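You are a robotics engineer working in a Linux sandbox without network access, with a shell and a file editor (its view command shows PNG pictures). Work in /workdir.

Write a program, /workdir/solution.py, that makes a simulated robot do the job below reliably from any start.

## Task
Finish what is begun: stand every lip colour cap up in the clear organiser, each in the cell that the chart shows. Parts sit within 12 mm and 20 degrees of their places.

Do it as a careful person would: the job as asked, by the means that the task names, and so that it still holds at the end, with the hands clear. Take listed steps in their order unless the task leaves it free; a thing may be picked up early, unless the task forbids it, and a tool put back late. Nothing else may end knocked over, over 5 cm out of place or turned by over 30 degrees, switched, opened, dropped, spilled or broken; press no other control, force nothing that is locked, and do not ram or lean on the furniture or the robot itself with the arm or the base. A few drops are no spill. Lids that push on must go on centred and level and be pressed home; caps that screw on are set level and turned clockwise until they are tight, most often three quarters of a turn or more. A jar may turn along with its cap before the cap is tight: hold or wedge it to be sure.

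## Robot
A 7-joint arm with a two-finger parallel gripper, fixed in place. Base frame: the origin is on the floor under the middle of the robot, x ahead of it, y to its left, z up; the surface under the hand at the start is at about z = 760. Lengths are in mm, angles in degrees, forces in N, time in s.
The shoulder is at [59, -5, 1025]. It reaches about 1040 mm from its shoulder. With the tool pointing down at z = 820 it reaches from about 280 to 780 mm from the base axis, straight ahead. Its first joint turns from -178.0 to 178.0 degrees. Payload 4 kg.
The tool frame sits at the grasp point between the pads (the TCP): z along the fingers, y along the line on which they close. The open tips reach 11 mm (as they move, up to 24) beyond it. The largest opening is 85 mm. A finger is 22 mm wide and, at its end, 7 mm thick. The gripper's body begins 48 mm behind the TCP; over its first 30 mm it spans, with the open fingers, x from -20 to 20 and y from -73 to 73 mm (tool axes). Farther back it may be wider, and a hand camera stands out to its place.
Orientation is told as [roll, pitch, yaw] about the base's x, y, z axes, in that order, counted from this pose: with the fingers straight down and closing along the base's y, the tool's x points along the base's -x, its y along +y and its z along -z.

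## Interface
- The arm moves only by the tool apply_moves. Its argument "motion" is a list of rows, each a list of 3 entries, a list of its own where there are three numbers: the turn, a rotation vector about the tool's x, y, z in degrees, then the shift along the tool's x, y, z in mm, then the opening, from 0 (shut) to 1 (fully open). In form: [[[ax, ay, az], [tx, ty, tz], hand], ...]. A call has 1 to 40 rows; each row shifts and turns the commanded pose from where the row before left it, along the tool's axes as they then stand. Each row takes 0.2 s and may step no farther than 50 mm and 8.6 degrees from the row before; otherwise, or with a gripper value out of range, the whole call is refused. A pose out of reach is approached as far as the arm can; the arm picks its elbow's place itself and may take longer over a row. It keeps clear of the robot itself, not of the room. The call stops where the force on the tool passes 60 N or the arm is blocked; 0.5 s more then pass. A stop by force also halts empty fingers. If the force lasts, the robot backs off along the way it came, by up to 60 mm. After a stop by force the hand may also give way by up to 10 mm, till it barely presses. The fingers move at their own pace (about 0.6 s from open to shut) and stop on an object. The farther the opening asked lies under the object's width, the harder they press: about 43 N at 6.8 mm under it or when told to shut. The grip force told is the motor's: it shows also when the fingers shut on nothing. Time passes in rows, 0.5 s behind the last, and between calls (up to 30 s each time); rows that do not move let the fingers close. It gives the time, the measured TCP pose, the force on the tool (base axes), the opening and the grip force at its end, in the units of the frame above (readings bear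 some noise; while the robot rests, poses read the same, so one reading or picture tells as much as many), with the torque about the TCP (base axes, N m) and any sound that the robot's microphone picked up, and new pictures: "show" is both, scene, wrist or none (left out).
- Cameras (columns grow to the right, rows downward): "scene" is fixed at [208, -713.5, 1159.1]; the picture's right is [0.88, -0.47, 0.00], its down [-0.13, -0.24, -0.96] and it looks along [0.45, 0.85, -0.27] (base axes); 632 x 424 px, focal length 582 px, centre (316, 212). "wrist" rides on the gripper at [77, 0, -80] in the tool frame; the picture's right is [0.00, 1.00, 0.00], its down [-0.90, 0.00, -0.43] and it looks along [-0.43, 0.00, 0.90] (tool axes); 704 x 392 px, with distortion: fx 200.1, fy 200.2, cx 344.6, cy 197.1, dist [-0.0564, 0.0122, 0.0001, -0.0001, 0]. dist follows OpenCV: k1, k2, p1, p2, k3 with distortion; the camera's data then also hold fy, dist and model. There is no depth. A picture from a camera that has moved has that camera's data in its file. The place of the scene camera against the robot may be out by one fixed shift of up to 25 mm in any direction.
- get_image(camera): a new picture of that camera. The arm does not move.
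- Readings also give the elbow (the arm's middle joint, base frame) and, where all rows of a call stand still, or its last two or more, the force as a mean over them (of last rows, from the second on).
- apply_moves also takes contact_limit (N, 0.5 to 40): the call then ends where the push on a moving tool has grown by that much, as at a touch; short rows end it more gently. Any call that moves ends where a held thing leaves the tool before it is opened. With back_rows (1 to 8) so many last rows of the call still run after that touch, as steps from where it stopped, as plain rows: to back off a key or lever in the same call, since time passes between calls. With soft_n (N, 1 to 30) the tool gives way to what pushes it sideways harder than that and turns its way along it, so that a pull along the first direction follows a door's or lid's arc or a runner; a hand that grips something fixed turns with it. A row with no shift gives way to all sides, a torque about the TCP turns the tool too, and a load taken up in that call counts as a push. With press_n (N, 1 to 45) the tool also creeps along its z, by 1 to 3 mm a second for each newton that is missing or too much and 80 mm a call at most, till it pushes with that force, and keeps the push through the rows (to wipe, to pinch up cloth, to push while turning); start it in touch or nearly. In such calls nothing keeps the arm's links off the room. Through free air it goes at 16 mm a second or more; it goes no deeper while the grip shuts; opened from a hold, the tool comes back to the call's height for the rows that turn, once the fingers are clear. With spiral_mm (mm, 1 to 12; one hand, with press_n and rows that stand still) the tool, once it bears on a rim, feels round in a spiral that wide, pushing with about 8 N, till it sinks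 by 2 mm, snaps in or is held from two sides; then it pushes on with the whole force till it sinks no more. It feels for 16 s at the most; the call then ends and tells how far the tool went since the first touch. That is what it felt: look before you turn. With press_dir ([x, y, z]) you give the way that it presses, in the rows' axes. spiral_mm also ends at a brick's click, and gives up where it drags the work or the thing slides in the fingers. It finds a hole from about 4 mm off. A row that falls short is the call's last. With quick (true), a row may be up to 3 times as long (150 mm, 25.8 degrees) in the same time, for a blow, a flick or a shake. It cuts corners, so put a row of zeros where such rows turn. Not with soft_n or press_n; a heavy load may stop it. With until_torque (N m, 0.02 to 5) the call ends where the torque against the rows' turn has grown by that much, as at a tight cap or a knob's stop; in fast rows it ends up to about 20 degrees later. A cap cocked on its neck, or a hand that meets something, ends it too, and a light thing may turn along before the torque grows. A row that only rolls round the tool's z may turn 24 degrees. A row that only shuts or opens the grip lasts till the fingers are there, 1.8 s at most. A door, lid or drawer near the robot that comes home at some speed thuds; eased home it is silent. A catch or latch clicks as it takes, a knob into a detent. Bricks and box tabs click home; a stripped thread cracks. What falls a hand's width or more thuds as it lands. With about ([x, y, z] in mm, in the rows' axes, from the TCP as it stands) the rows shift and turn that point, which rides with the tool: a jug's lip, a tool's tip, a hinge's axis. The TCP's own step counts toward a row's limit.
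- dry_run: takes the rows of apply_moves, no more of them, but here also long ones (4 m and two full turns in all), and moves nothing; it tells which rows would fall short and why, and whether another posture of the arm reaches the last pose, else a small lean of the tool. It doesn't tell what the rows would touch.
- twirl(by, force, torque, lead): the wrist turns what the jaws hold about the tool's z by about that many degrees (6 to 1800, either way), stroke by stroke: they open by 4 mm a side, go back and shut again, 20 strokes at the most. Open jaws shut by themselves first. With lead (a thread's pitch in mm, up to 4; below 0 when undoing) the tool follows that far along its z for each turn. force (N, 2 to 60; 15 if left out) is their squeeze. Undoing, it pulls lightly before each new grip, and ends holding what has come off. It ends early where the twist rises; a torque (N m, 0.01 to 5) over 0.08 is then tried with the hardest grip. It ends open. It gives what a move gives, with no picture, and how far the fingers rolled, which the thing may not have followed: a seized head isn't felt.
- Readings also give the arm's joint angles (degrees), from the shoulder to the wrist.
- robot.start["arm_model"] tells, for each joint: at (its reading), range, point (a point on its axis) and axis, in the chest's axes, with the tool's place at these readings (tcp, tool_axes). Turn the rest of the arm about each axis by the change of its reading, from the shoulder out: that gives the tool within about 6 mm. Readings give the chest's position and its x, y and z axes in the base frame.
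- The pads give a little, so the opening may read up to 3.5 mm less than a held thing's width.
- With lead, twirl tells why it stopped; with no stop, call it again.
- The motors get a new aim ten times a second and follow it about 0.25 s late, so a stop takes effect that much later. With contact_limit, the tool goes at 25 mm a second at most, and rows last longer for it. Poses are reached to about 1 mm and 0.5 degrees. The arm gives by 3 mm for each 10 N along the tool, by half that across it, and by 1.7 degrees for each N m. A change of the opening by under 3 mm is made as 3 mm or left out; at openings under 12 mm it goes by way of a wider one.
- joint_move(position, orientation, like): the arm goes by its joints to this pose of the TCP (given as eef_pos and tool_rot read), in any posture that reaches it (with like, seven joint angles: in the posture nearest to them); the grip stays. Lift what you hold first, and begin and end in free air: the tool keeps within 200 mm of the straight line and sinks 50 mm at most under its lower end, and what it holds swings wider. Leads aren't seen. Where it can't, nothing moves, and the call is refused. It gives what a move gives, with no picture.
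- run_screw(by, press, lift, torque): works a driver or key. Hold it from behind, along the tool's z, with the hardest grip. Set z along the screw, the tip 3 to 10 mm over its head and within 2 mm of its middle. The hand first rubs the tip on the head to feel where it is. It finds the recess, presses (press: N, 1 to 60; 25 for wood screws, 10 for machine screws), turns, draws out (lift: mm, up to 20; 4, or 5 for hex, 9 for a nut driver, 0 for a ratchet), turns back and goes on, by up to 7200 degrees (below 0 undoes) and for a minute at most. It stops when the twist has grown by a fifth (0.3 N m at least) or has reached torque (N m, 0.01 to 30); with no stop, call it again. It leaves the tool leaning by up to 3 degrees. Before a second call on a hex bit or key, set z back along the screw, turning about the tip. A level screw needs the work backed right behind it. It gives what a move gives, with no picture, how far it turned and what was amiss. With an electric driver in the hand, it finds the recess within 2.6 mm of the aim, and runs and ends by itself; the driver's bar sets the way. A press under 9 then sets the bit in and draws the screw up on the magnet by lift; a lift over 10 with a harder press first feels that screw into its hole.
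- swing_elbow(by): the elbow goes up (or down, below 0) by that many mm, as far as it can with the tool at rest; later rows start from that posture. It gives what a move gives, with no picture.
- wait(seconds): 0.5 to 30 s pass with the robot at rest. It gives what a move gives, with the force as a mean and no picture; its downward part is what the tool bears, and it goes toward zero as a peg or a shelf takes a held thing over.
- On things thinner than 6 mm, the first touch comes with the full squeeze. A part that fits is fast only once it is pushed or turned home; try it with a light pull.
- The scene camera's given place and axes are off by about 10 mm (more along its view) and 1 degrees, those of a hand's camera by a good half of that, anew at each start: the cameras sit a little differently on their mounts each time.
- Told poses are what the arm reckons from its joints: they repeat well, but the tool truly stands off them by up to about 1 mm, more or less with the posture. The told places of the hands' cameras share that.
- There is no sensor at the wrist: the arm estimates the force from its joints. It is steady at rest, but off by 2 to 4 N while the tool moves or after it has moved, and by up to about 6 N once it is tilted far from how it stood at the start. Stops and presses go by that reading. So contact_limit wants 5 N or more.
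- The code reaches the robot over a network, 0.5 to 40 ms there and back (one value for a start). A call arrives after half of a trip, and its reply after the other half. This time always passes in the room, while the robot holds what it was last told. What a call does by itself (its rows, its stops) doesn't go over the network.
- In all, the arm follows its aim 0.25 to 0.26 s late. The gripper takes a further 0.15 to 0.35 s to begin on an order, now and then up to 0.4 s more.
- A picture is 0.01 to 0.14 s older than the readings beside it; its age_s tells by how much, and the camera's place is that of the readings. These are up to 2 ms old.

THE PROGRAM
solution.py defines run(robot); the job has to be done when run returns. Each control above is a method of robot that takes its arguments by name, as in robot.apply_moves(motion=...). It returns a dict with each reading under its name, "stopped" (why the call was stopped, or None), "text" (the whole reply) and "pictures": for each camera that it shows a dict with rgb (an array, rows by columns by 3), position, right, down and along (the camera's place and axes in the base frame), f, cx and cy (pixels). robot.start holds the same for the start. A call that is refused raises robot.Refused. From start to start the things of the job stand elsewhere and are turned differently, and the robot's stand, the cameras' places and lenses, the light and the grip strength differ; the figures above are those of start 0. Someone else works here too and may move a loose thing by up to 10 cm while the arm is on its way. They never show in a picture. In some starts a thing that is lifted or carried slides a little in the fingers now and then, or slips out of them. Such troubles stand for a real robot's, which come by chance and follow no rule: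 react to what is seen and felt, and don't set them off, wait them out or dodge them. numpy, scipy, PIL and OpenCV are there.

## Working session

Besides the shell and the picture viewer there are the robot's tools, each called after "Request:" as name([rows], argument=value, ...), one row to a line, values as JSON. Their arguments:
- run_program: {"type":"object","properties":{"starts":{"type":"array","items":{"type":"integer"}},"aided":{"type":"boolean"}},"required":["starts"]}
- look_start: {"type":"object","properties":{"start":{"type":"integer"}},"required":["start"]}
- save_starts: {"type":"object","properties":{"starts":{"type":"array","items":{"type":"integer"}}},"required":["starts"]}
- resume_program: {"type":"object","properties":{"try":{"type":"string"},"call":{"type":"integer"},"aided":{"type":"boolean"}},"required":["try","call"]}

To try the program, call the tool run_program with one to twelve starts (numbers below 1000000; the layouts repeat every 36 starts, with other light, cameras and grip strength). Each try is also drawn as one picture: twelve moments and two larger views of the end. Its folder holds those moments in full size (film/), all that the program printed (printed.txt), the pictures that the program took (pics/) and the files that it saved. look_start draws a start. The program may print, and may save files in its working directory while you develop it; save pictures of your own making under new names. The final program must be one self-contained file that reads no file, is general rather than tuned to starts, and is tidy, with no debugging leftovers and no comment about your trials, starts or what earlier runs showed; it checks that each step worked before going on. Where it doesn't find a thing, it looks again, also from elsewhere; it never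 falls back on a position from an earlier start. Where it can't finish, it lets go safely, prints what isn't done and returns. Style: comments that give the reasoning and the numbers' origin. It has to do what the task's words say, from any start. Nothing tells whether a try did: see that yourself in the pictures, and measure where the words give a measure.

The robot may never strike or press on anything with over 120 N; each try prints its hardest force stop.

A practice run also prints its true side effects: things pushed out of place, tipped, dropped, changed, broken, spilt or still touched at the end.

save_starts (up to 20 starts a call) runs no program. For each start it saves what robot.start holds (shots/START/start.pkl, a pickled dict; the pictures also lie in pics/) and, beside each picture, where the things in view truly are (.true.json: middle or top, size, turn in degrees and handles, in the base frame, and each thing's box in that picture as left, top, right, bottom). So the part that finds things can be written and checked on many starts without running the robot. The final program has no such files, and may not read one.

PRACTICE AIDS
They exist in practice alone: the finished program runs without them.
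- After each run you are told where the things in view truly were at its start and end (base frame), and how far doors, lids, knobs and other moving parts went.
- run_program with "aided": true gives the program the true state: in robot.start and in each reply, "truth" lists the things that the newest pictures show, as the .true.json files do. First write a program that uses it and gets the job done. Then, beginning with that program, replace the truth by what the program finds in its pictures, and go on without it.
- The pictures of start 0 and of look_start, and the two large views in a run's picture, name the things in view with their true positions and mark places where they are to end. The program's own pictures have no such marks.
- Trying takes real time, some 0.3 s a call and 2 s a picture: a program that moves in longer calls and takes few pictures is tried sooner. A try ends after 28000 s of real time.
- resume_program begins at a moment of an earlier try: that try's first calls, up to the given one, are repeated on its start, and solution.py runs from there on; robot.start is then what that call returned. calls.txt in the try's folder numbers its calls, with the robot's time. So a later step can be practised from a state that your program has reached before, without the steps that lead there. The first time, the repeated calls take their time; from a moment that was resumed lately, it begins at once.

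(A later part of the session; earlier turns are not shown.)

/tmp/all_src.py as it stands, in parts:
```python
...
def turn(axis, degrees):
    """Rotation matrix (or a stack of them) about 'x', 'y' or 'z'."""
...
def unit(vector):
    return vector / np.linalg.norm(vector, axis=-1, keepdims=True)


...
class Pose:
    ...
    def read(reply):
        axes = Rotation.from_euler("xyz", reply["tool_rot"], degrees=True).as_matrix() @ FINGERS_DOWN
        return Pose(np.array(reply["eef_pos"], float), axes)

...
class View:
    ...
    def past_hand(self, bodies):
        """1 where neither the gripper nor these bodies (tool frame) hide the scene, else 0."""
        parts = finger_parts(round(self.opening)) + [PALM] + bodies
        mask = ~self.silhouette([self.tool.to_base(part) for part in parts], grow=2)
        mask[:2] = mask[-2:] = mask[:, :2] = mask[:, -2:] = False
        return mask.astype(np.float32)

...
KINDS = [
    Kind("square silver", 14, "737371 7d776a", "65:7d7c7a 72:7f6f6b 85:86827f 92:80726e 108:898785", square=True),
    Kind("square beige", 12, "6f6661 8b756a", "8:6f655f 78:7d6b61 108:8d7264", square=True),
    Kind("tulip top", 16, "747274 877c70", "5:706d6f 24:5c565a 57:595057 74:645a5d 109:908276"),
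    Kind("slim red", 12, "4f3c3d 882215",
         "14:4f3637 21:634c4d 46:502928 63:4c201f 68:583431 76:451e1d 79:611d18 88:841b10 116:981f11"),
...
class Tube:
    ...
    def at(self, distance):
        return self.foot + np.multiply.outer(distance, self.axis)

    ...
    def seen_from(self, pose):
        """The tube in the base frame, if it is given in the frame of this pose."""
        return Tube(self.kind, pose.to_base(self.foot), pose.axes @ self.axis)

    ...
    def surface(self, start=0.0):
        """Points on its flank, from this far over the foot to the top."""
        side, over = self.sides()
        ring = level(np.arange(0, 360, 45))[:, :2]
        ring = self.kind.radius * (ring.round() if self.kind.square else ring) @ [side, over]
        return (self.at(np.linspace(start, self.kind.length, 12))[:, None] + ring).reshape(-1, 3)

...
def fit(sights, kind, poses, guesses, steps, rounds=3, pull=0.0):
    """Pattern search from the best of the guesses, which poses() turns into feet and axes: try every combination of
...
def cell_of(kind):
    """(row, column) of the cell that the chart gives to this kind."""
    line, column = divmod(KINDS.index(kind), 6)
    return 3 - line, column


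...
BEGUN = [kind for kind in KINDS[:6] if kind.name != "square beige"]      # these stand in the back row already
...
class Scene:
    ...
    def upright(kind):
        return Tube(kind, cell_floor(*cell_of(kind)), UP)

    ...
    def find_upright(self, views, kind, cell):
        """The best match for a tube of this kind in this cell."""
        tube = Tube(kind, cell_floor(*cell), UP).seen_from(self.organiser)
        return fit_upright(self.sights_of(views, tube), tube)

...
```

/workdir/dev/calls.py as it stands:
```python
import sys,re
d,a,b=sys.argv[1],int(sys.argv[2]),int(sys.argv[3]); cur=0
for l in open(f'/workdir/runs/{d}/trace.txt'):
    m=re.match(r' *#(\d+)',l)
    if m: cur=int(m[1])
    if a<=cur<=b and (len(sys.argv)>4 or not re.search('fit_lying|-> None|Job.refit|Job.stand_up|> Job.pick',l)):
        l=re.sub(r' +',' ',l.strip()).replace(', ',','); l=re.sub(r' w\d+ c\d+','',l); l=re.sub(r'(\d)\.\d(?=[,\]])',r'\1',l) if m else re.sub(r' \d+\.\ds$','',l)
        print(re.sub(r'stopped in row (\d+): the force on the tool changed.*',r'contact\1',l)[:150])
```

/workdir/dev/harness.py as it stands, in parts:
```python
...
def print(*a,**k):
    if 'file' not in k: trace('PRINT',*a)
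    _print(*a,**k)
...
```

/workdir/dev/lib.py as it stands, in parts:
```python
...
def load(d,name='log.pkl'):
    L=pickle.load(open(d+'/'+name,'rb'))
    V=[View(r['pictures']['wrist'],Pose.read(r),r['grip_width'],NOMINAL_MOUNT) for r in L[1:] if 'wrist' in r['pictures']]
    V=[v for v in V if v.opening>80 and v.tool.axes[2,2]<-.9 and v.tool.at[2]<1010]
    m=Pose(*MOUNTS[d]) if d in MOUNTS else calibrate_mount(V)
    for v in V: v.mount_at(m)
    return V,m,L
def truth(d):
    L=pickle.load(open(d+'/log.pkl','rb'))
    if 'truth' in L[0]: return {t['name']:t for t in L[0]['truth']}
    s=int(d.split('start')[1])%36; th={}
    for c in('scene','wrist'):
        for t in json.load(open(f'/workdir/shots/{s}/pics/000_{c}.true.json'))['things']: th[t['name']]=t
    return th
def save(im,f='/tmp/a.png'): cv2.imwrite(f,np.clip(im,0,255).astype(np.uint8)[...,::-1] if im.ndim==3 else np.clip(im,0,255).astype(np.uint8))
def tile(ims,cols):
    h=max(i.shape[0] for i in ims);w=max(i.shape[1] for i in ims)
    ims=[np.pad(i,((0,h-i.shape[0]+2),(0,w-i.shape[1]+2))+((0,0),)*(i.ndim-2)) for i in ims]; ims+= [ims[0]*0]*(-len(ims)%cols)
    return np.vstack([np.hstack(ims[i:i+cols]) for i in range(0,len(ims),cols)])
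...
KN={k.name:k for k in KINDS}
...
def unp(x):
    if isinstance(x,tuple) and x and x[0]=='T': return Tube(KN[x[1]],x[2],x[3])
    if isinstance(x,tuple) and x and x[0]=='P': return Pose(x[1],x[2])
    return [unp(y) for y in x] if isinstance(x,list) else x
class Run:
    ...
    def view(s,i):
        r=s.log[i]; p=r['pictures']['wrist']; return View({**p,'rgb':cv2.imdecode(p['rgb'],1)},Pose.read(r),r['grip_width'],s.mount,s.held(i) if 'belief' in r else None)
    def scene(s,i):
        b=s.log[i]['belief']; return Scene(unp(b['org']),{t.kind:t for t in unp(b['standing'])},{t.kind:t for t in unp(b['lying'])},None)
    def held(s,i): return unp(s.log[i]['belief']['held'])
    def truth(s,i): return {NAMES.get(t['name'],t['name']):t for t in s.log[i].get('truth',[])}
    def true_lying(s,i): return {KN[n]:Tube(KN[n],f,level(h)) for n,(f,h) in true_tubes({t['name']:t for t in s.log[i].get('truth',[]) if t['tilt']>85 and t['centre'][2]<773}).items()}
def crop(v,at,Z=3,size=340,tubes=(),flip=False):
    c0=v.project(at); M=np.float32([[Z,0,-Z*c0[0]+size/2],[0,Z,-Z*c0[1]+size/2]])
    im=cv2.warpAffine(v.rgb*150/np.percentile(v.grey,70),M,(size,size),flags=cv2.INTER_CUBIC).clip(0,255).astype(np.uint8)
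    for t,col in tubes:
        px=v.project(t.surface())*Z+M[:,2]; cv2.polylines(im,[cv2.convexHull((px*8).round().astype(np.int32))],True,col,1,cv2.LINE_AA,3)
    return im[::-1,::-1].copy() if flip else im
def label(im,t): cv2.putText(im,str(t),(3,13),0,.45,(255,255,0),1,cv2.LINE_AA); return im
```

View /tmp/a.png

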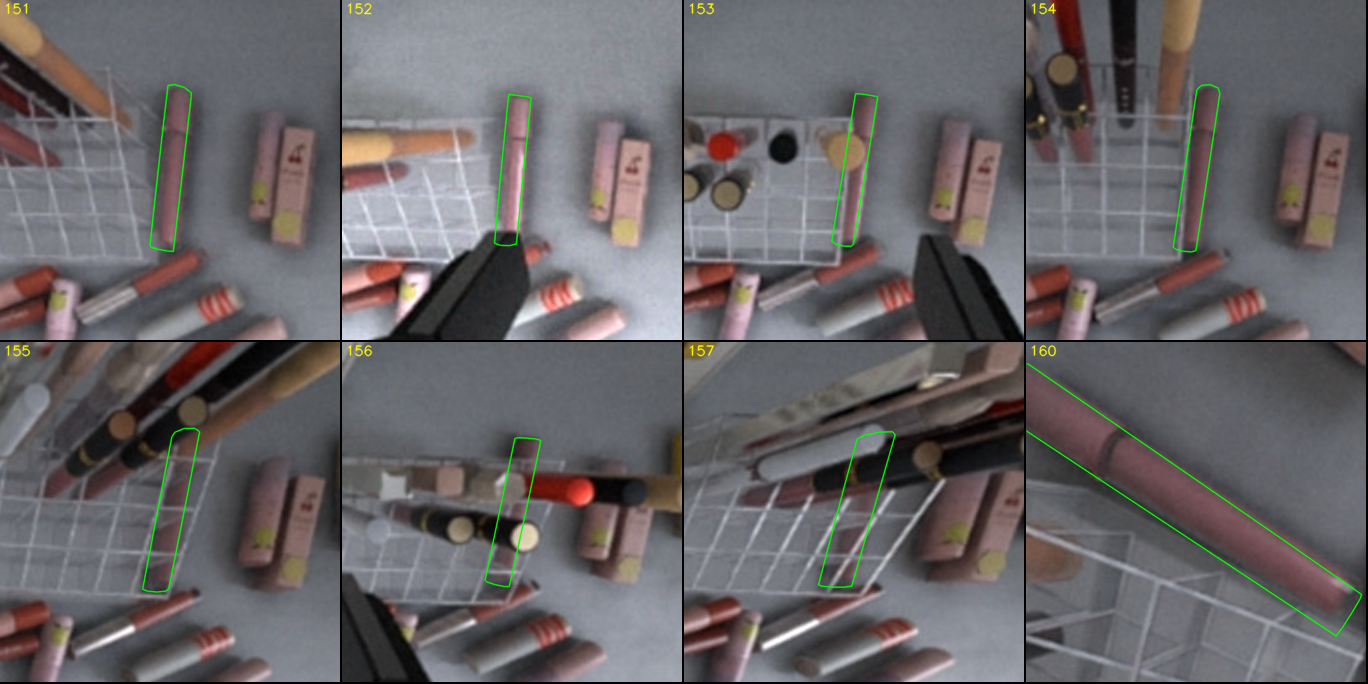

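```bash
cd /workdir; cat > /tmp/v.py <<'E'
exec(open('/workdir/dev/lib.py').read())
R=Run('016_start19'); T={}
for i in range(len(R.log)): T.update(R.truth(i))
for n,t in T.items(): print(n,t['size'],t['tilt'],KN[n].length if n in KN else '', t.get('foot_top_z'))
E
OMP_NUM_THREADS=1 python /tmp/v.py; python dev/calls.py 016_start20 7 30 | head -60
```

```text
clear lipstick organiser [152.0, 102.0, 63.0] 0  [760.0, 823.0]
black lipstick [20.0, 20.0, 27.0] 0 70.5 [763.0, 790.0]
pale pink, lemon [18.0, 18.0, 45.0] 0 69.0 [763.0, 808.0]
lilac cap, no lemon [18.0, 18.0, 51.0] 0 74.0 [763.0, 814.0]
peach, lemon [18.0, 18.0, 49.0] 0 73.0 [763.0, 812.0]
square pink lipstick [20.0, 21.0, 27.0] 90 77.0 [830.0, 851.0]
brown, gold cap [17.0, 16.0, 52.0] 90 79.0 [760.0, 776.0]
cream, crusted [16.0, 16.0, 51.0] 0 83.0 [771.0, 822.0]
red, silver cap [15.0, 15.0, 64.0] 0 102.0 [771.0, 835.0]
all purple [17.0, 17.0, 74.0] 0 101.0 [771.0, 845.0]
coral and pink [16.0, 16.0, 71.0] 0 89.5 [771.0, 842.0]
flowers on the cap [14.0, 13.0, 65.0] 0 94.0 [771.0, 836.0]
red stripes [18.0, 18.0, 37.0] 0 80.0 [771.0, 808.0]
slim white, crusted [13.0, 12.0, 67.0] 0 102.5 [779.0, 846.0]
long, all pink [16.0, 16.0, 88.0] 90 108.0 [759.0, 777.0]
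short, black cap [16.0, 16.0, 54.0] 0 86.0 [779.0, 833.0]
#7 apply [680,189,974] [0,19,179] F [0,-1,-1] g 85.2 0.0 J [ 22 36 4 72 5 53 -22] PIC
#8 apply [558,380,975] [0,20,179] F [0,0,-0] g 85.2 0.1 J [ 48 36 7 72 11 57 -47] PIC
Scene.locate -> (1.57,P[745.6 13.5 760. ][-180. 0. 178.7])
> Job.search_cells square silver
>> Job.inspect
Route.plan -> ((),[ -6.8 35. -26. 78.8 27.2 46.7 153.3],(P[706.9 74.4 980. ][ 0. -25. 0.]))
#9 apply [559,379,975] [-0,20,179] F [0,0,-0] g 38.4 0.2 J [ 48 36 7 72 11 57 -47]
#10 joint [625,283,968] [17,9,-118] F [0,-0,-0] g 38.4 0.0 J [29 36 -4 74 16 54 20]
#11 joint [675,181,969] [19,-10,-62] F [-0,0,-0] g 38.4 0.1 J [ 11 36 -16 76 23 51 85]
#12 joint [707,74,980] [-0,-25,0] F [-0,-1,0] g 38.4 0.1 J [ -8 36 -28 78 29 47 152]
#13 apply [706,74,980] [-0,-25,0] F [-0,0,-2] g 84.8 0.0 J [ -8 36 -28 78 29 47 152] PIC
#14 apply [685,14,979] [0,-24,-0] F [0,0,-0] g 85.2 0.1 J [-17 33 -30 84 27 44 158] PIC
#15 apply [704,-45,980] [-0,-24,0] F [0,-1,-0] g 85.2 0.0 J [-22 36 -30 79 24 46 168] PIC
Scene.locate -> (1.73,P[747.9 13.2 760. ][180. 0. 178.6])
Scene.find_upright -> (<square silver [779.6 68.2 842.3] h-118.9 z0.98>,0.91,0.63,3.11)
Scene.find_upright -> (<tulip top [785.7 24. 843.5] h90.0 z1.00>,0.94,0.93,3.11)
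Scene.find_upright -> (<slim red [785.1 -0.2 847. ] h0.0 z1.00>,0.65,1.97,3.10)
Scene.find_upright -> (<slim black [784.5 -25.2 847. ] h0.0 z1.00>,0.82,2.02,3.10)
Scene.find_upright -> (<all orange [783.9 -50.9 847.5] h0.0 z1.00>,0.84,1.33,3.10)
Job.inspect -> (.,.,.)
Scene.find_upright -> (<square silver [779.6 68.2 842.3] h-118.9 z0.98>,0.91,0.63,3.11)
Scene.find_upright -> (<square silver [786.2 41. 842.3] h-68.4 z0.98>,0.89,0.51,2.13)
Scene.find_upright -> (<square silver [761.2 75.4 834. ] h0.0 z1.00>,0.82,0.62,3.11)
Scene.find_upright -> (<square silver [759.9 48.9 834. ] h-135.0 z1.00>,0.84,0.50,3.11)
Scene.find_upright -> (<square silver [753.3 26.9 833.8] h-168.7 z1.00>,0.77,0.72,3.11)
Scene.find_upright -> (<square silver [737.6 9.3 828.8] h165.2 z0.88>,0.83,0.72,3.11)
Scene.find_upright -> (<square silver [772.6 -33.5 832.3] h-24.6 z0.96>,0.79,1.02,3.03)
Scene.find_upright -> (<square silver [749.1 -43.7 833.4] h143.2 z0.98>,0.68,0.84,3.11)
Scene.find_upright -> (<square silver [737.7 76.8 825. ] h-90.0 z1.00>,0.81,0.51,3.11)
Scene.find_upright -> (<square silver [736.4 49.5 825. ] h-90.0 z1.00>,0.84,0.54,3.11)
Scene.find_upright -> (<square silver [735.8 29. 825. ] h135.0 z1.00>,0.83,0.53,3.11)
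Scene.find_upright -> (<square silver [732.2 6.9 824.5] h116.5 z0.99>,0.82,0.58,3.11)
Scene.find_upright -> (<square silver [727.9 -24.7 824.8] h-158.2 z1.00>,0.78,0.66,3.11)
Scene.find_upright -> (<square silver [733.9 -44.5 825. ] h116.6 z1.00>,0.76,0.61,3.11)
Scene.find_upright -> (<square silver [712.8 68.6 815.3] h-101.2 z0.98>,0.83,0.56,3.11)
Scene.find_upright -> (<square silver [709.2 56.1 815.9] h161.6 z1.00>,0.84,0.49,3.11)
Scene.find_upright -> (<square silver [710. 28.9 816. ] h180.0 z1.00>,0.85,0.50,3.11)
Scene.find_upright -> (<square silver [708. -5.7 815.5] h-110.5 z0.99>,0.84,0.54,3.11)
Scene.find_upright -> (<square silver [711. -23.4 816. ] h116.6 z1.00>,0.83,0.54,3.11)
Scene.find_upright -> (<square silver [691.3 -40.3 811.9] h153.4 z0.90>,0.83,0.78,3.11)
>> Job.take_out square silver 27.60
free_spot -> P[ 613.6 -203. 781.5][ 0. 62. 161.7]
PRINT Looking again: square silver stands wrongly,out of the fingers' reach.
> Job.survey
Route.plan -> ((),[-34.4 25.1 -0. 91.4 -15.1 47.8 43.1],(P[ 545. -260. 975.][ 0. 20. 180.]))
#16 apply [704,-45,980] [-0,-24,0] F [0,-1,-0] g 38.4 0.0 J [-22 36 -30 79 24 46 168]
#17 joint [627,-165,963] [18,-1,-89] F [1,-0,-0] g 38.4 0.1 J [-28 31 -14 85 4 47 106]
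#18 joint [544,-260,975] [-0,20,179] F [0,-1,-0] g 38.4 0.1 J [-34 25 2 92 -17 48 45]
#19 apply [545,-259,974] [0,19,-179] F [1,-0,0] g 38.4 0.1 J [-33 25 2 92 -16 48 44]
#20 apply [544,-260,975] [-0,20,179] F [1,-0,-0] g 85.2 0.1 J [-34 25 2 92 -17 48 45] PIC
#21 apply [705,-259,973] [-0,19,179] F [0,-2,-1] g 85.2 0.1 J [-24 44 4 58 -13 61 31] PIC
#22 apply [704,-70,975] [0,19,-179] F [0,0,-3] g 85.2 0.1 J [-4 36 7 73 -8 52 13] PIC
#23 apply [545,-69,974] [0,20,179] F [1,-0,-2] g 85.2 0.0 J [ -6 16 6 106 -8 39 16] PIC
#24 apply [544,120,976] [-0,19,-180] F [-1,0,-0] g 85.2 0.1 J [ 22 17 6 103 5 41 -20] PIC
#25 apply [705,118,975] [0,19,-179] F [0,-1,-0] g 85.2 0.1 J [ 15 37 5 70 1 53 -12] PIC
#26 apply [584,310,975] [0,20,179] F [-0,-2,-1] g 85.2 0.0 J [ 42 33 9 78 8 53 -39] PIC
Scene.locate -> (1.56,P[746. 13.4 760. ][180. 0. 178.8])
> Job.search_cells square silver
>> Job.inspect
Route.plan -> ((),[ -6.8 35. -25.9 78.7 27.2 46.7 153.3],(P[707.3 74.2 980. ][ 0. -25. 0.]))
```

```bash
cd /workdir; cat > dev/upstats.py <<'E'
exec(open('/workdir/dev/lib.py').read())
import collections
pos,neg,rel=(collections.defaultdict(list) for _ in range(3))
for d in sys.argv[1:]:
    R=Run(d); seen=0
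    for i,n,a,r in R.ev:
        if n=='Job.inspect' and seen<1:
            seen+=1; V=[R.view(j) for j in [p for p in R.pics if p<=i][-3:]]; S=R.scene(i+1); S.standing={k:Scene.upright(k) for k in BEGUN}
            for k in KINDS:
                m=S.find_upright(V,k,cell_of(k)); (pos if k in BEGUN else neg)[k.name].append((m.colour,m.outline,m.share,m.tube.lean))
        if n=='Scene.find_upright' and R.log[i]['belief']['ctx'][-1:]==['Job.insert']:
            rel[r[0].kind.name].append((r[1],r[2],r[3],r[0].lean))
f=lambda v:' '.join('%.2f-%.2f'%(a,b) for a,b in zip(np.min(v,0)[:3],np.max(v,0)[:3]))+' L%2.0f'%np.max(v,0)[3] if len(v) else ' '*33
for k in KINDS: print('%-22s'%k.name,'POS' if k in BEGUN else 'neg',f(pos[k.name] or neg[k.name]),'| rel',len(rel[k.name]),f(rel[k.name]))
E
OMP_NUM_THREADS=1 python dev/upstats.py 016_start{0,4,13,19,20,103,104,105}
```

```text
square silver          POS 0.76-0.90 0.66-1.24 3.09-3.11 L11 | rel 0                                  
square beige           neg 0.34-0.38 0.62-0.83 1.56-2.38 L20 | rel 8 0.81-0.90 0.97-1.23 1.04-1.04 L 1
tulip top              POS 0.90-0.93 0.89-1.07 3.11-3.11 L 1 | rel 0                                  
slim red               POS 0.58-0.72 1.79-2.02 3.09-3.10 L 1 | rel 0                                  
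slim black             POS 0.72-0.82 1.82-2.10 3.09-3.10 L 1 | rel 0                                  
all orange             POS 0.71-0.83 1.30-1.38 3.09-3.10 L 1 | rel 0                                  
slim white, crusted    neg 0.83-0.88 0.58-0.71 3.11-3.12 L14 | rel 8 0.86-0.90 0.97-1.24 1.04-1.04 L 3
long, all pink         neg 0.15-0.18 0.55-0.66 3.11-3.11 L 8 | rel 7 0.77-0.83 0.91-0.99 1.04-1.04 L 3
short, black cap       neg 0.14-0.19 0.68-0.79 3.14-3.14 L 5 | rel 8 0.47-0.64 0.98-1.25 1.05-1.05 L 4
long, black cap        neg 0.16-0.23 0.89-1.00 3.12-3.12 L13 | rel 8 0.52-0.64 1.15-1.40 1.04-1.04 L 4
dark red, grey cap     neg 0.18-0.23 0.93-1.12 3.10-3.10 L 5 | rel 8 0.55-0.72 0.91-1.30 1.03-1.03 L 4
mauve, pink cap        neg 0.13-0.16 0.78-0.85 3.09-3.10 L 2 | rel 8 0.50-0.73 1.18-1.41 1.03-1.03 L 1
cream, crusted         neg 0.65-0.70 0.47-0.61 3.14-3.14 L11 | rel 8 0.82-0.87 1.02-1.22 1.04-1.05 L 3
red, silver cap        neg 0.34-0.36 0.52-0.58 3.12-3.12 L 2 | rel 8 0.69-0.77 0.90-1.10 1.04-1.04 L 6
all purple             neg 0.19-0.20 0.56-0.64 3.12-3.12 L 3 | rel 8 0.72-0.81 1.17-1.31 1.02-1.04 L 8
coral and pink         neg 0.06-0.07 0.61-0.74 3.13-3.13 L11 | rel 8 0.60-0.67 1.42-1.55 1.04-1.04 L 2
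flowers on the cap     neg 0.19-0.20 0.65-0.71 3.13-3.13 L 7 | rel 7 0.61-0.71 1.22-1.39 1.04-1.04 L 2
red stripes            neg 0.45-0.50 0.59-0.78 3.15-3.15 L 4 | rel 8 0.66-0.75 1.12-1.35 1.05-1.05 L 6
black lipstick         neg 0.07-0.07 0.50-0.66 3.17-3.17 L 3 | rel 7 0.58-0.69 1.59-1.80 1.06-1.06 L 1
pale pink, lemon       neg 0.23-0.25 0.46-0.63 3.18-3.18 L 8 | rel 7 0.67-0.73 1.04-1.30 1.06-1.06 L 3
lilac cap, no lemon    neg 0.24-0.25 0.47-0.60 3.16-3.16 L 6 | rel 4 0.69-0.71 0.99-1.33 1.05-1.05 L 4
peach, lemon           neg 0.22-0.23 0.45-0.59 3.17-3.17 L 9 | rel 5 0.71-0.74 1.13-1.28 1.05-1.06 L 1
square pink lipstick   neg 0.17-0.18 0.51-0.61 3.16-3.16 L 5 | rel 2 0.67-0.70 1.12-1.25 1.05-1.05 L 1
brown, gold cap        neg 0.09-0.11 0.51-0.76 3.15-3.15 L 4 | rel 0                                  
```

```bash
cd /workdir; cat > /tmp/v.py <<'E'
exec(open('/workdir/dev/lib.py').read())
ims=[]
for d in ('016_start20','016_start4'):
    R=Run(d); i=next(i for i,n,a,r in R.ev if n=='Job.inspect'); V=[R.view(j) for j in [p for p in R.pics if p<=i][-3:]]; S=R.scene(i+1); S.standing={k:Scene.upright(k) for k in BEGUN}
    k=KINDS[0]; m=S.find_upright(V,k,cell_of(k)); t=S.upright(k).seen_from(S.organiser)
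    for v in V: ims.append(label(crop(v,t.middle,3,400,[(m.tube,(255,0,255))]),'%s %.2f %.2f'%(d,m.colour,m.outline)))
save(tile(ims,3))
E
OMP_NUM_THREADS=1 python /tmp/v.py
```

```text
(no output)
```

View /tmp/a.png

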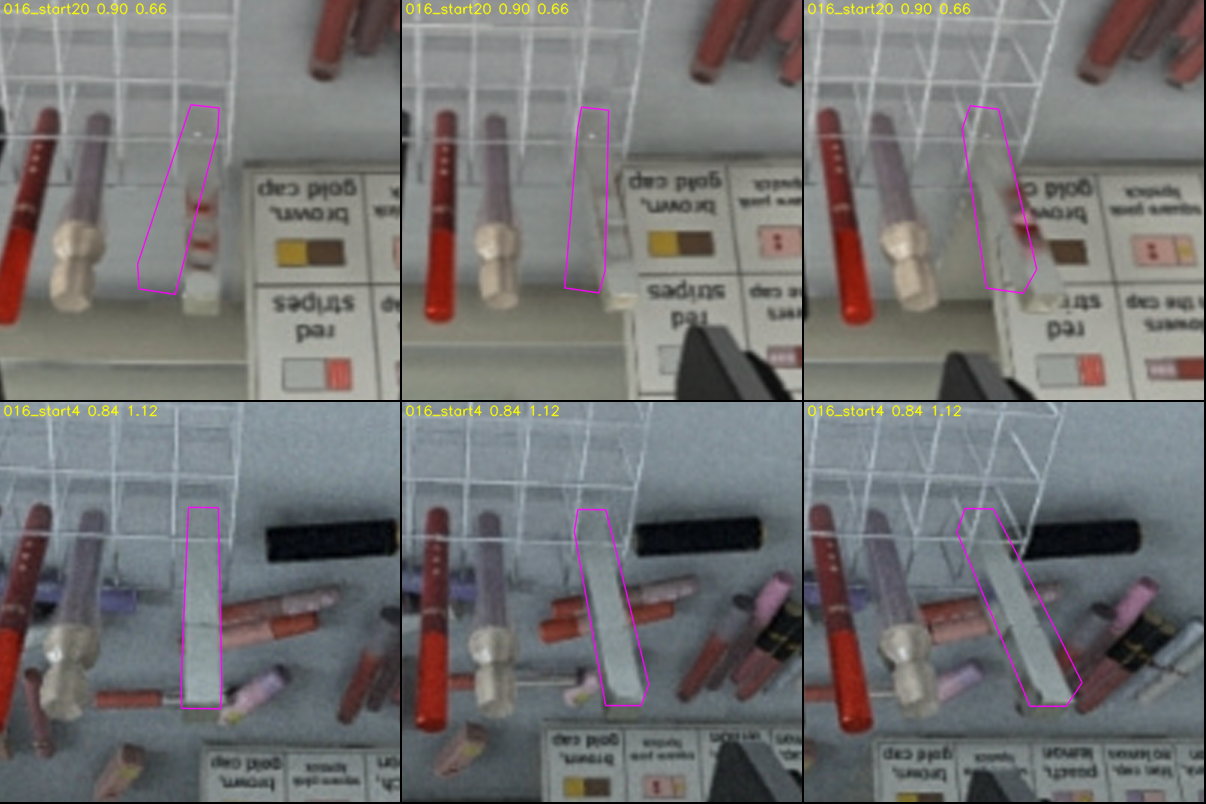

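```bash
cd /workdir; for x in "0 155" "19 147" "19 537" "20 370" "20 568" "20 619" "103 122" "103 472" "103 521" "104 451"; do set -- $x; echo "== $x"; python dev/calls.py 016_start$1 $(($2-2)) $2 | grep '^#' | cut -c1-130; done
```

```text
== 0 155
#153 apply [668,149,857] [-17,-0,166] F [0,0,2] g 15.4 42.7 J [ 6 49 0 70 -20 57 -8]
#154 joint [598,314,861] [-18,-0,-151] F [0,-0,0] g 14.7 43.0 J [ 19 54 -6 59 -14 70 11]
#155 apply [599,314,826] [-18,0,-151] F [0,0,1] g 0.0 34.0 J [ 18 56 -6 62 -15 65 13] STOP stopped in row 3: the held thing left t
== 19 147
#145 apply [689,-144,787] [-10,0,178] F [0,-0,0] g 24.4 0.1 J [-17 62 3 52 -13 69 21]
#146 apply [689,-144,788] [-10,0,178] F [0,-0,0] g 16.1 20.8 J [-17 62 3 52 -13 69 21]
#147 apply [690,-144,833] [-10,0,178] F [-0,-2,-1] g 0.0 16.9 J [-17 59 3 50 -12 74 20] PIC STOP stopped in row 3: the held thing 
== 19 537
#535 apply [656,-204,784] [0,0,172] F [-0,-2,1] g 27.6 0.1 J [-19 58 1 62 -1 60 12]
#536 apply [656,-204,785] [0,-0,172] F [0,-2,0] g 20.0 20.8 J [-18 58 1 61 0 61 11]
#537 apply [656,-204,830] [0,-0,172] F [1,-1,-1] g 10.3 2.3 J [-19 55 1 59 -1 66 12] PIC
== 20 370
#368 apply [668,-20,785] [0,-12,109] F [0,0,-0] g 19.9 0.1 J [ -9 59 -4 60 -8 67 -59]
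#369 apply [668,-20,786] [0,-12,109] F [0,0,-2] g 15.1 30.7 J [ -9 59 -4 60 -8 67 -59]
#370 apply [667,-21,832] [-0,-12,109] F [0,2,-1] g 0.0 24.6 J [ -9 56 -3 59 -9 71 -60] PIC STOP stopped in row 3: the held thing l
== 20 568
#566 apply [607,-205,781] [-0,62,160] F [0,1,-0] g 28.1 0.0 J [-22 60 0 130 2 -72 0]
#567 apply [607,-206,781] [-0,62,160] F [0,1,0] g 20.4 30.8 J [-22 60 0 130 2 -72 0]
#568 apply [607,-204,826] [-0,62,160] F [-0,0,-0] g 0.0 23.1 J [-22 52 0 132 2 -66 0] PIC STOP stopped in row 3: the held thing le
== 20 619
#617 apply [614,-206,781] [-0,62,161] F [0,0,1] g 26.4 0.0 J [-16 60 8 129 5 -70 -7]
#618 apply [614,-206,781] [-0,62,161] F [-0,-0,-0] g 18.4 30.2 J [-16 60 8 129 5 -71 -7]
#619 apply [614,-207,826] [-0,62,161] F [0,0,-1] g 0.0 21.8 J [-16 52 8 131 6 -64 -7] PIC STOP stopped in row 3: the held thing le
== 103 122
#120 apply [611,121,781] [0,62,174] F [3,2,1] g 23.6 0.1 J [ 31 60 4 129 -31 -67 -8]
#121 apply [611,121,781] [0,62,174] F [3,3,1] g 16.1 20.4 J [ 31 60 4 129 -31 -67 -8]
#122 apply [610,122,825] [0,62,174] F [2,2,-2] g 0.0 16.3 J [ 32 52 5 131 -32 -62 -5] PIC STOP stopped in row 3: the held thing le
== 103 472
#470 apply [583,268,781] [-0,61,-158] F [1,1,0] g 23.6 0.9 J [ 34 60 4 129 -7 -70 -6]
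#471 apply [583,268,781] [-0,61,-158] F [2,2,0] g 15.6 20.1 J [ 34 60 4 129 -7 -70 -6]
#472 apply [583,267,826] [0,61,-157] F [1,0,-1] g 0.0 16.0 J [ 34 51 4 131 -6 -64 -4] PIC STOP stopped in row 3: the held thing le
== 103 521
#519 apply [601,275,781] [0,62,-156] F [1,0,0] g 18.4 19.8 J [ 30 59 0 126 -6 -67 0]
#520 apply [602,276,825] [0,61,-156] F [1,1,-1] g 18.4 20.4 J [ 30 52 0 127 -7 -61 1] PIC
#521 apply [638,292,851] [0,62,-156] F [2,0,-1] g 0.0 15.8 J [ 30 48 0 120 -8 -51 2] STOP stopped in row 3: the held thing left th
== 104 451
#449 apply [515,378,781] [-0,62,-143] F [-1,-0,3] g 13.6 22.9 J [ 38 60 -6 128 -7 -70 4]
#450 apply [515,379,826] [-0,62,-144] F [-1,1,0] g 13.6 22.8 J [ 38 52 -6 130 -9 -64 5] PIC
#451 apply [515,378,851] [-0,62,-144] F [-1,1,1] g 0.0 16.5 J [ 38 48 -7 131 -9 -61 6] STOP stopped in row 2: the held thing left 
```

```bash
cd /workdir; python dev/calls.py 016_start13 505 666 | grep -v -e '^#' -e Route -e 'grip ->' -e 'Job.aim' -e free_spot | cut -c1-120 | head -90
```

```text
Scene.find_upright -> (<coral and pink [465.2 90.5 815.7] h180.0 z1.00>,0.66,1.42,1.04)
> Job.advance flowers on the cap
PRINT Looking again: flowers on the cap is no longer where it was.
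> Job.survey
Scene.locate -> (1.08,P[477. 100.1 760. ][-180. 0. 173.9])
> Job.advance flowers on the cap
>> Job.take <flowers on the cap [591.4 115.8 766.8] h106.8 z0.00> G(P[605. 70.8 785.1][ 0. 0. 106.8] w21.5 room3.0 cost0
> Job.lay_down
> Job.advance flowers on the cap
has_rival -> False
>> Job.take <flowers on the cap [678.3 -36.7 766.8] h178.9 z0.00> G(P[623.2 -35.6 781.5][ 0. 62. 178.9] w21.5 room3.0 co
>> Job.insert
turned_in_hand -> <flowers on the cap [ 5.2 0.7 57.8] h-176.4 z-0.96>
> Job.lay_down
> Job.advance flowers on the cap
has_rival -> False
>> Job.take <flowers on the cap [681.1 -54.4 766.8] h176.9 z0.00> G(P[626.1 -51.4 781.5][ 0. 62. 176.9] w21.5 room3.0 co
>> Job.insert
turned_in_hand -> <flowers on the cap [ 5.1 1. 58.4] h-175.0 z-0.96>
> Job.lay_down
> Job.advance flowers on the cap
has_rival -> False
>> Job.take <flowers on the cap [681.1 -54.4 766.8] h177.3 z0.00> G(P[626. -51.8 781.5][ 0. 62. 177.3] w21.5 room3.0 cos
>> Job.insert
turned_in_hand -> <flowers on the cap [ 5.1 0.8 59. ] h-175.7 z-0.96>
> Job.lay_down
> Job.advance flowers on the cap
has_rival -> False
>> Job.take <flowers on the cap [681.4 -54.1 766.8] h177.4 z0.00> G(P[626.4 -51.6 781.5][ 0. 62. 177.4] w21.5 room3.0 co
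>> Job.insert
turned_in_hand -> <flowers on the cap [ 5. 0.8 59. ] h-175.6 z-0.96>
> Job.lay_down
> Job.advance flowers on the cap
has_rival -> False
>> Job.take <flowers on the cap [681.2 -54.2 766.8] h177.8 z0.00> G(P[626.1 -52.1 781.5][ 0. 62. 177.8] w21.5 room3.0 co
>> Job.insert
turned_in_hand -> <flowers on the cap [ 5.2 1.3 58.9] h-172.8 z-0.96>
> Job.lay_down
> Job.advance flowers on the cap
has_rival -> False
>> Job.take <flowers on the cap [680.1 -54.7 766.8] h177.1 z0.00> G(P[625.1 -51.9 781.5][ 0. 62. 177.1] w21.5 room3.0 co
>> Job.insert
turned_in_hand -> <flowers on the cap [ 3.8 1. 59.2] h-174.3 z-0.97>
> Job.lay_down
> Job.advance flowers on the cap
has_rival -> False
>> Job.take <flowers on the cap [680.7 -53.5 766.8] h177.8 z0.00> G(P[625.7 -51.4 781.5][ 0. 62. 177.8] w21.5 room3.0 co
>> Job.insert
turned_in_hand -> <flowers on the cap [ 4.8 1.5 58.9] h-171.8 z-0.96>
> Job.lay_down
> Job.advance flowers on the cap
has_rival -> False
>> Job.take <flowers on the cap [681.2 -54.7 766.8] h176.9 z0.00> G(P[626.2 -51.8 781.5][ 0. 62. 176.9] w21.5 room3.0 co
>> Job.insert
turned_in_hand -> <flowers on the cap [ 5. 0.8 59.2] h-175.3 z-0.97>
> Job.lay_down
> Job.advance flowers on the cap
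has_rival -> False
>> Job.take <flowers on the cap [681.3 -54.1 766.8] h177.7 z0.00> G(P[626.3 -51.9 781.5][ 0. 62. 177.7] w21.5 room3.0 co
>> Job.insert
turned_in_hand -> <flowers on the cap [ 5.9 1.5 58.3] h-172.5 z-0.96>
> Job.lay_down
> Job.advance flowers on the cap
has_rival -> False
>> Job.take <flowers on the cap [680.6 -54.2 766.8] h176.6 z0.00> G(P[625.6 -50.8 781.5][ 0. 62. 176.6] w21.5 room3.0 co
>> Job.insert
turned_in_hand -> <flowers on the cap [ 4.1 0.7 59. ] h-176.3 z-0.96>
> Job.lay_down
> Job.advance flowers on the cap
has_rival -> False
>> Job.take <flowers on the cap [682.3 -55.5 766.8] h175.0 z0.00> G(P[627.4 -50.7 781.5][ 0. 62. 175.] w21.5 room3.0 cos
>> Job.insert
turned_in_hand -> <flowers on the cap [ 3.7 -0.3 58.9] h178.0 z-0.97>
> Job.lay_down
> Job.advance flowers on the cap
has_rival -> False
>> Job.take <flowers on the cap [679.5 -54.8 766.8] h176.6 z0.00> G(P[624.5 -51.5 781.5][ 0. 62. 176.6] w21.5 room3.0 co
>> Job.insert
turned_in_hand -> <flowers on the cap [ 3.5 0.7 59.5] h-176.1 z-0.97>
> Job.lay_down
> Job.advance all purple
has_rival -> False
>> Job.take <all purple [ 650.6 -145.3 768.5] h167.4 z0.00> G(P[ 596.9 -133.3 781.5][ 0. 62. 167.4] w25.0 room3.0 cost0.
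>> Job.insert
seating -> (0.50,0.50)
Scene.locate -> (1.51,P[478.3 101.5 760. ][180. 0. 175.5])
Scene.find_upright -> (<all purple [467.6 115.7 821.5] h0.0 z1.00>,0.78,1.19,1.04)
> Job.advance red,silver cap
has_rival -> False
>> Job.take <red,silver cap [603.8 350.9 767.5] h-147.2 z0.00> G(P[556.6 320.5 781.5][ -0. 62. -147.2] w23.0 room3.0 cos
```

```bash
cd /workdir; cat > /tmp/v.py <<'E'
exec(open('/workdir/dev/lib.py').read())
ims=[]
for d in ('016_start13','016_start4','016_start20'):
    R=Run(d); n=0
    for i,nm,a,r in R.ev:
        if nm=='turned_in_hand' and n<(2 if d!='016_start13' else 4):
            h=unp(R.log[i+1]['belief']['held']) 
            if h is None or 'flow' not in h.kind.name: continue
            n+=1; v=R.view(i); h0=R.held(i) or h; v.held=h0
            t=h0.seen_from(v.tool); ims.append(label(crop(v,t.middle,2.5,340,[(t,(0,255,0))]+([(r.seen_from(v.tool),(255,0,255))] if r else [])),'%s %d tilt %s'%(d[4:],i,R.truth(i).get(h.kind.name,{}).get('tilt'))))
save(tile(ims,4))
E
OMP_NUM_THREADS=1 python /tmp/v.py
```

```text
(no output)
```

View /tmp/a.png

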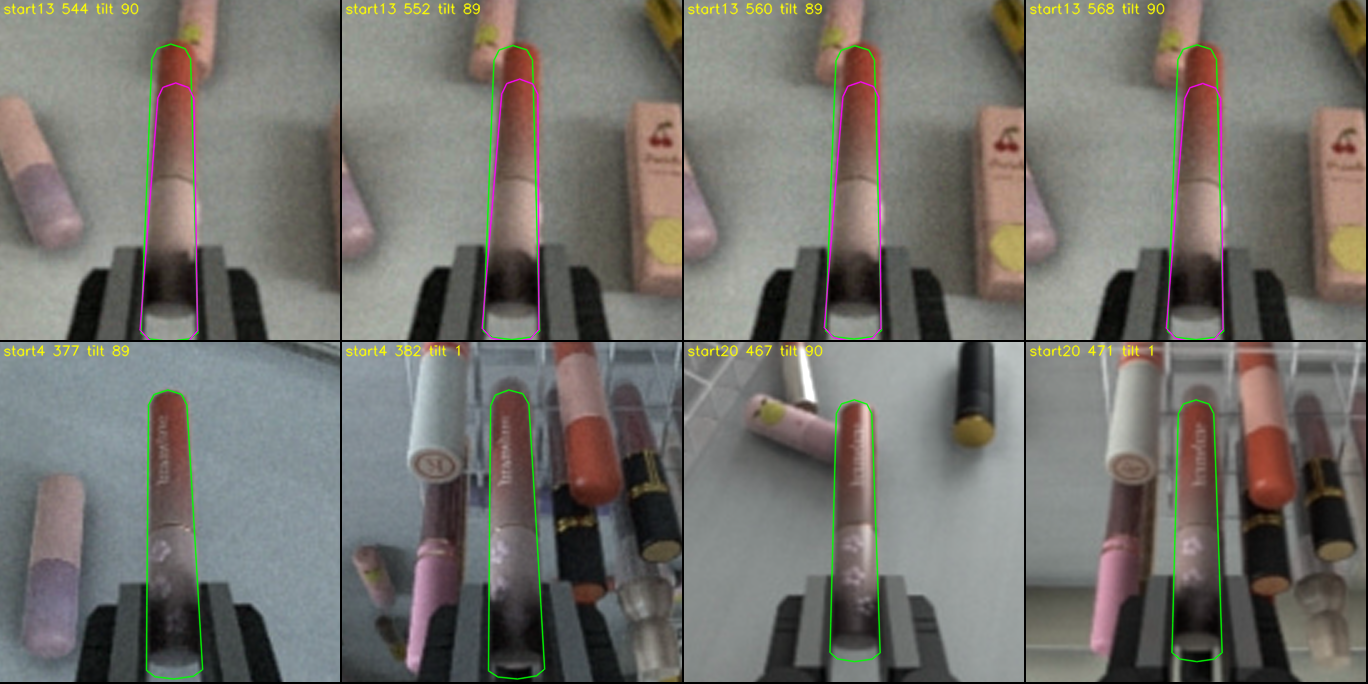

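```bash
cd /workdir; cat > dev/turned.py <<'E'
exec(open('/workdir/dev/lib.py').read())
def measure(view):
    tube, length, side = view.held.seen_from(view.tool), view.held.kind.length, view.tool.axes[:, 1]
    sights = [(view, view.past_hand([view.held.surface(length - 30)]))]
    def poses(guesses):
        droop, skew = np.tan(np.radians(guesses)).T
        axes = unit(tube.axis + np.outer(droop, np.cross(side, tube.axis)) + np.outer(skew, side))
        return tube.at(length - 8) - (length - 8) * axes, axes
    un = fit(sights, tube.kind, poses, itertools.product((-3,0,3),(-1.5,0,1.5)), (0, 0), rounds=1)
    best = fit(sights, tube.kind, poses, itertools.product(range(-39, 40, 3), range(-14, 15, 2)), (1.5, 1), pull=0.004)
    return math.dist(best.tube.foot, tube.foot), best.score-un.score, best.outline-un.outline, best.colour-un.colour
out=[]
for d in sys.argv[2:]:
    R=Run(d)
    for i,nm,a,r in R.ev:
        if nm=='turned_in_hand' and R.held(i):
            v=R.view(i); h=v.held; row=[measure(v)]
            for deg in (8,-8,15,-15):
                ax=turn('y',deg)@h.axis; L=h.kind.length-8; v.held=Tube(h.kind,h.at(L)-L*ax,ax); row.append(measure(v))
            out.append((d,i,h.kind.name,v.tool.axes[2,2]<-.7,np.array(row)))
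pickle.dump(out,open(sys.argv[1],'wb'))
E
export OMP_NUM_THREADS=1; python dev/turned.py /tmp/t0.pkl 016_start{0,4,13,19} & python dev/turned.py /tmp/t1.pkl 016_start{20,103,104,105}; wait
cat > /tmp/v.py <<'E'
import pickle,numpy as np
np.set_printoptions(suppress=True,precision=2)
o=pickle.load(open('/tmp/t0.pkl','rb'))+pickle.load(open('/tmp/t1.pkl','rb'))
A=np.array([x[4] for x in o]); ins=np.array([x[3] for x in o]); print(len(o),ins.sum())
for x in o:
    if x[4][0,0]>6: print(x[:4],x[4][0])
for m,n in((~ins,'lift'),(ins,'insert')):
  for j,deg in enumerate((0,8,-8,15,-15)):
    a=A[m,j]; print(n,deg,'d',np.percentile(a[:,0],[5,50,95]),'margin',np.percentile(a[:,1],[5,25,50,95]),'outl',np.percentile(a[:,2],[5,25,50,95]),[round(np.mean((a[:,0]>8)&(a[:,1]>t)),2) for t in(0,.05,.1)])
E
python /tmp/v.py
```

```text
281 131
('016_start0', 240, 'long, all pink', np.False_) [29.53  0.1   0.25  0.01]
('016_start0', 250, 'long, all pink', np.False_) [28.16  0.12  0.27  0.02]
('016_start13', 544, 'flowers on the cap', np.False_) [18.07  0.14 -0.08  0.16]
('016_start13', 552, 'flowers on the cap', np.False_) [15.89  0.17  0.1   0.14]
('016_start13', 560, 'flowers on the cap', np.False_) [15.89  0.14 -0.03  0.15]
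('016_start13', 568, 'flowers on the cap', np.False_) [18.07  0.18 -0.08  0.21]
('016_start13', 576, 'flowers on the cap', np.False_) [20.42  0.26  0.27  0.16]
('016_start13', 584, 'flowers on the cap', np.False_) [18.16  0.22  0.09  0.19]
('016_start13', 592, 'flowers on the cap', np.False_) [19.92  0.28  0.36  0.15]
('016_start13', 600, 'flowers on the cap', np.False_) [21.97  0.2  -0.15  0.25]
('016_start13', 608, 'flowers on the cap', np.False_) [17.25  0.24  0.38  0.11]
('016_start13', 616, 'flowers on the cap', np.False_) [19.18  0.17 -0.1   0.2 ]
('016_start13', 624, 'flowers on the cap', np.False_) [23.02  0.2  -0.22  0.28]
('016_start13', 634, 'flowers on the cap', np.False_) [18.6   0.18 -0.14  0.23]
('016_start19', 497, 'red, silver cap', np.True_) [7.   0.09 0.14 0.04]
('016_start20', 271, 'dark red, grey cap', np.False_) [11.22  0.13  0.27  0.04]
('016_start20', 516, 'red, silver cap', np.True_) [ 6.67  0.08 -0.08  0.1 ]
('016_start104', 175, 'long, black cap', np.True_) [ 6.17  0.02 -0.03  0.03]
('016_start105', 446, 'flowers on the cap', np.True_) [ 9.    0.05 -0.03  0.06]
lift 0 d [ 0.12  1.38 18.4 ] margin [0.   0.01 0.03 0.18] outl [-0.07  0.    0.05  0.21] [np.float64(0.1), np.float64(0.1), np.float64(0.09)]
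lift 8 d [ 8.4  12.88 30.3 ] margin [0.07 0.13 0.2  0.34] outl [0.07 0.16 0.24 0.59] [np.float64(0.96), np.float64(0.95), np.float64(0.87)]
lift -8 d [ 3.01  9.9  15.25] margin [0.01 0.05 0.08 0.2 ] outl [-0.08  0.03  0.1   0.33] [np.float64(0.77), np.float64(0.67), np.float64(0.38)]
lift 15 d [16.15 23.54 41.65] margin [0.14 0.23 0.32 0.54] outl [0.08 0.23 0.36 0.93] [np.float64(0.99), np.float64(0.99), np.float64(0.96)]
lift -15 d [ 2.46 19.01 27.34] margin [0.   0.08 0.16 0.38] outl [-0.18  0.02  0.15  0.46] [np.float64(0.83), np.float64(0.79), np.float64(0.67)]
insert 0 d [0.16 1.36 4.81] margin [0.   0.01 0.02 0.09] outl [-0.05  0.01  0.04  0.2 ] [np.float64(0.01), np.float64(0.01), np.float64(0.0)]
insert 8 d [ 8.18 12.3  16.66] margin [0.06 0.11 0.16 0.29] outl [-0.05  0.07  0.15  0.49] [np.float64(0.95), np.float64(0.95), np.float64(0.78)]
insert -8 d [ 3.78 10.45 15.2 ] margin [0.01 0.06 0.09 0.23] outl [-0.08  0.04  0.11  0.35] [np.float64(0.82), np.float64(0.73), np.float64(0.37)]
insert 15 d [15.72 22.45 30.29] margin [0.11 0.22 0.27 0.43] outl [-0.03  0.12  0.26  0.57] [np.float64(0.97), np.float64(0.97), np.float64(0.96)]
insert -15 d [12.66 20.22 28.97] margin [0.04 0.12 0.18 0.43] outl [-0.14  0.05  0.2   0.5 ] [np.float64(0.97), np.float64(0.93), np.float64(0.83)]
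```

```bash
cd /workdir; cat > /tmp/v.py <<'E'
exec(open('/workdir/dev/lib.py').read())
import collections
st=collections.defaultdict(list)
for d in sorted(glob.glob('/workdir/runs/016_*')):
    R=Run(d); last=None
    for i,nm,a,r in R.ev:
        if nm=='fit_lying' and r[3]>.3 and R.log[i]['belief']['ctx'][-1:]==['Job.aim']:
            T=R.true_lying(i).get(r[0].kind)
            if T and math.dist(T.middle,r[0].middle)<6: st[r[0].kind.name].append(r[1:4])
for k in KINDS:
    if st[k.name]: a=np.array(st[k.name]); print('%-22s'%k.name,len(a),'col',np.percentile(a[:,0],[0,10,50]),'outl',np.percentile(a[:,1],[0,10,50]),'score',np.percentile(a[:,0]+.35*a[:,1],[0,10,50]))
E
OMP_NUM_THREADS=1 python /tmp/v.py
```

```text
slim white, crusted    23 col [0.85 0.88 0.91] outl [0.92 1.12 1.47] score [1.18 1.31 1.44]
long, all pink         20 col [0.75 0.8  0.85] outl [0.77 0.98 1.06] score [1.02 1.15 1.23]
short, black cap       50 col [0.55 0.58 0.71] outl [0.64 1.04 1.21] score [0.86 0.99 1.12]
long, black cap        5 col [0.64 0.68 0.77] outl [0.79 0.84 0.93] score [0.91 0.99 1.1 ]
cream, crusted         20 col [0.85 0.88 0.91] outl [0.92 1.18 1.33] score [1.22 1.32 1.37]
red, silver cap        39 col [0.5  0.72 0.81] outl [0.62 0.78 1.02] score [0.95 1.05 1.16]
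all purple             19 col [0.86 0.87 0.9 ] outl [0.82 0.91 1.11] score [1.22 1.22 1.26]
coral and pink         31 col [0.61 0.63 0.78] outl [1.11 1.21 1.53] score [1.02 1.14 1.3 ]
flowers on the cap     22 col [0.78 0.79 0.84] outl [0.97 1.03 1.27] score [1.14 1.19 1.29]
red stripes            33 col [0.65 0.69 0.74] outl [0.67 0.74 1.19] score [1.04 1.08 1.15]
black lipstick         16 col [0.71 0.75 0.83] outl [1.46 1.53 1.68] score [1.3  1.33 1.42]
pale pink, lemon       31 col [0.66 0.71 0.79] outl [0.55 0.93 1.27] score [1.   1.03 1.22]
lilac cap, no lemon    13 col [0.82 0.84 0.87] outl [1.02 1.03 1.17] score [1.18 1.23 1.28]
peach, lemon           23 col [0.69 0.73 0.84] outl [1.2  1.28 1.34] score [1.17 1.24 1.31]
square pink lipstick   12 col [0.68 0.71 0.76] outl [1.01 1.15 1.36] score [1.15 1.18 1.22]
brown, gold cap        4 col [0.7  0.71 0.74] outl [0.98 0.99 1.03] score [1.06 1.06 1.09]
```

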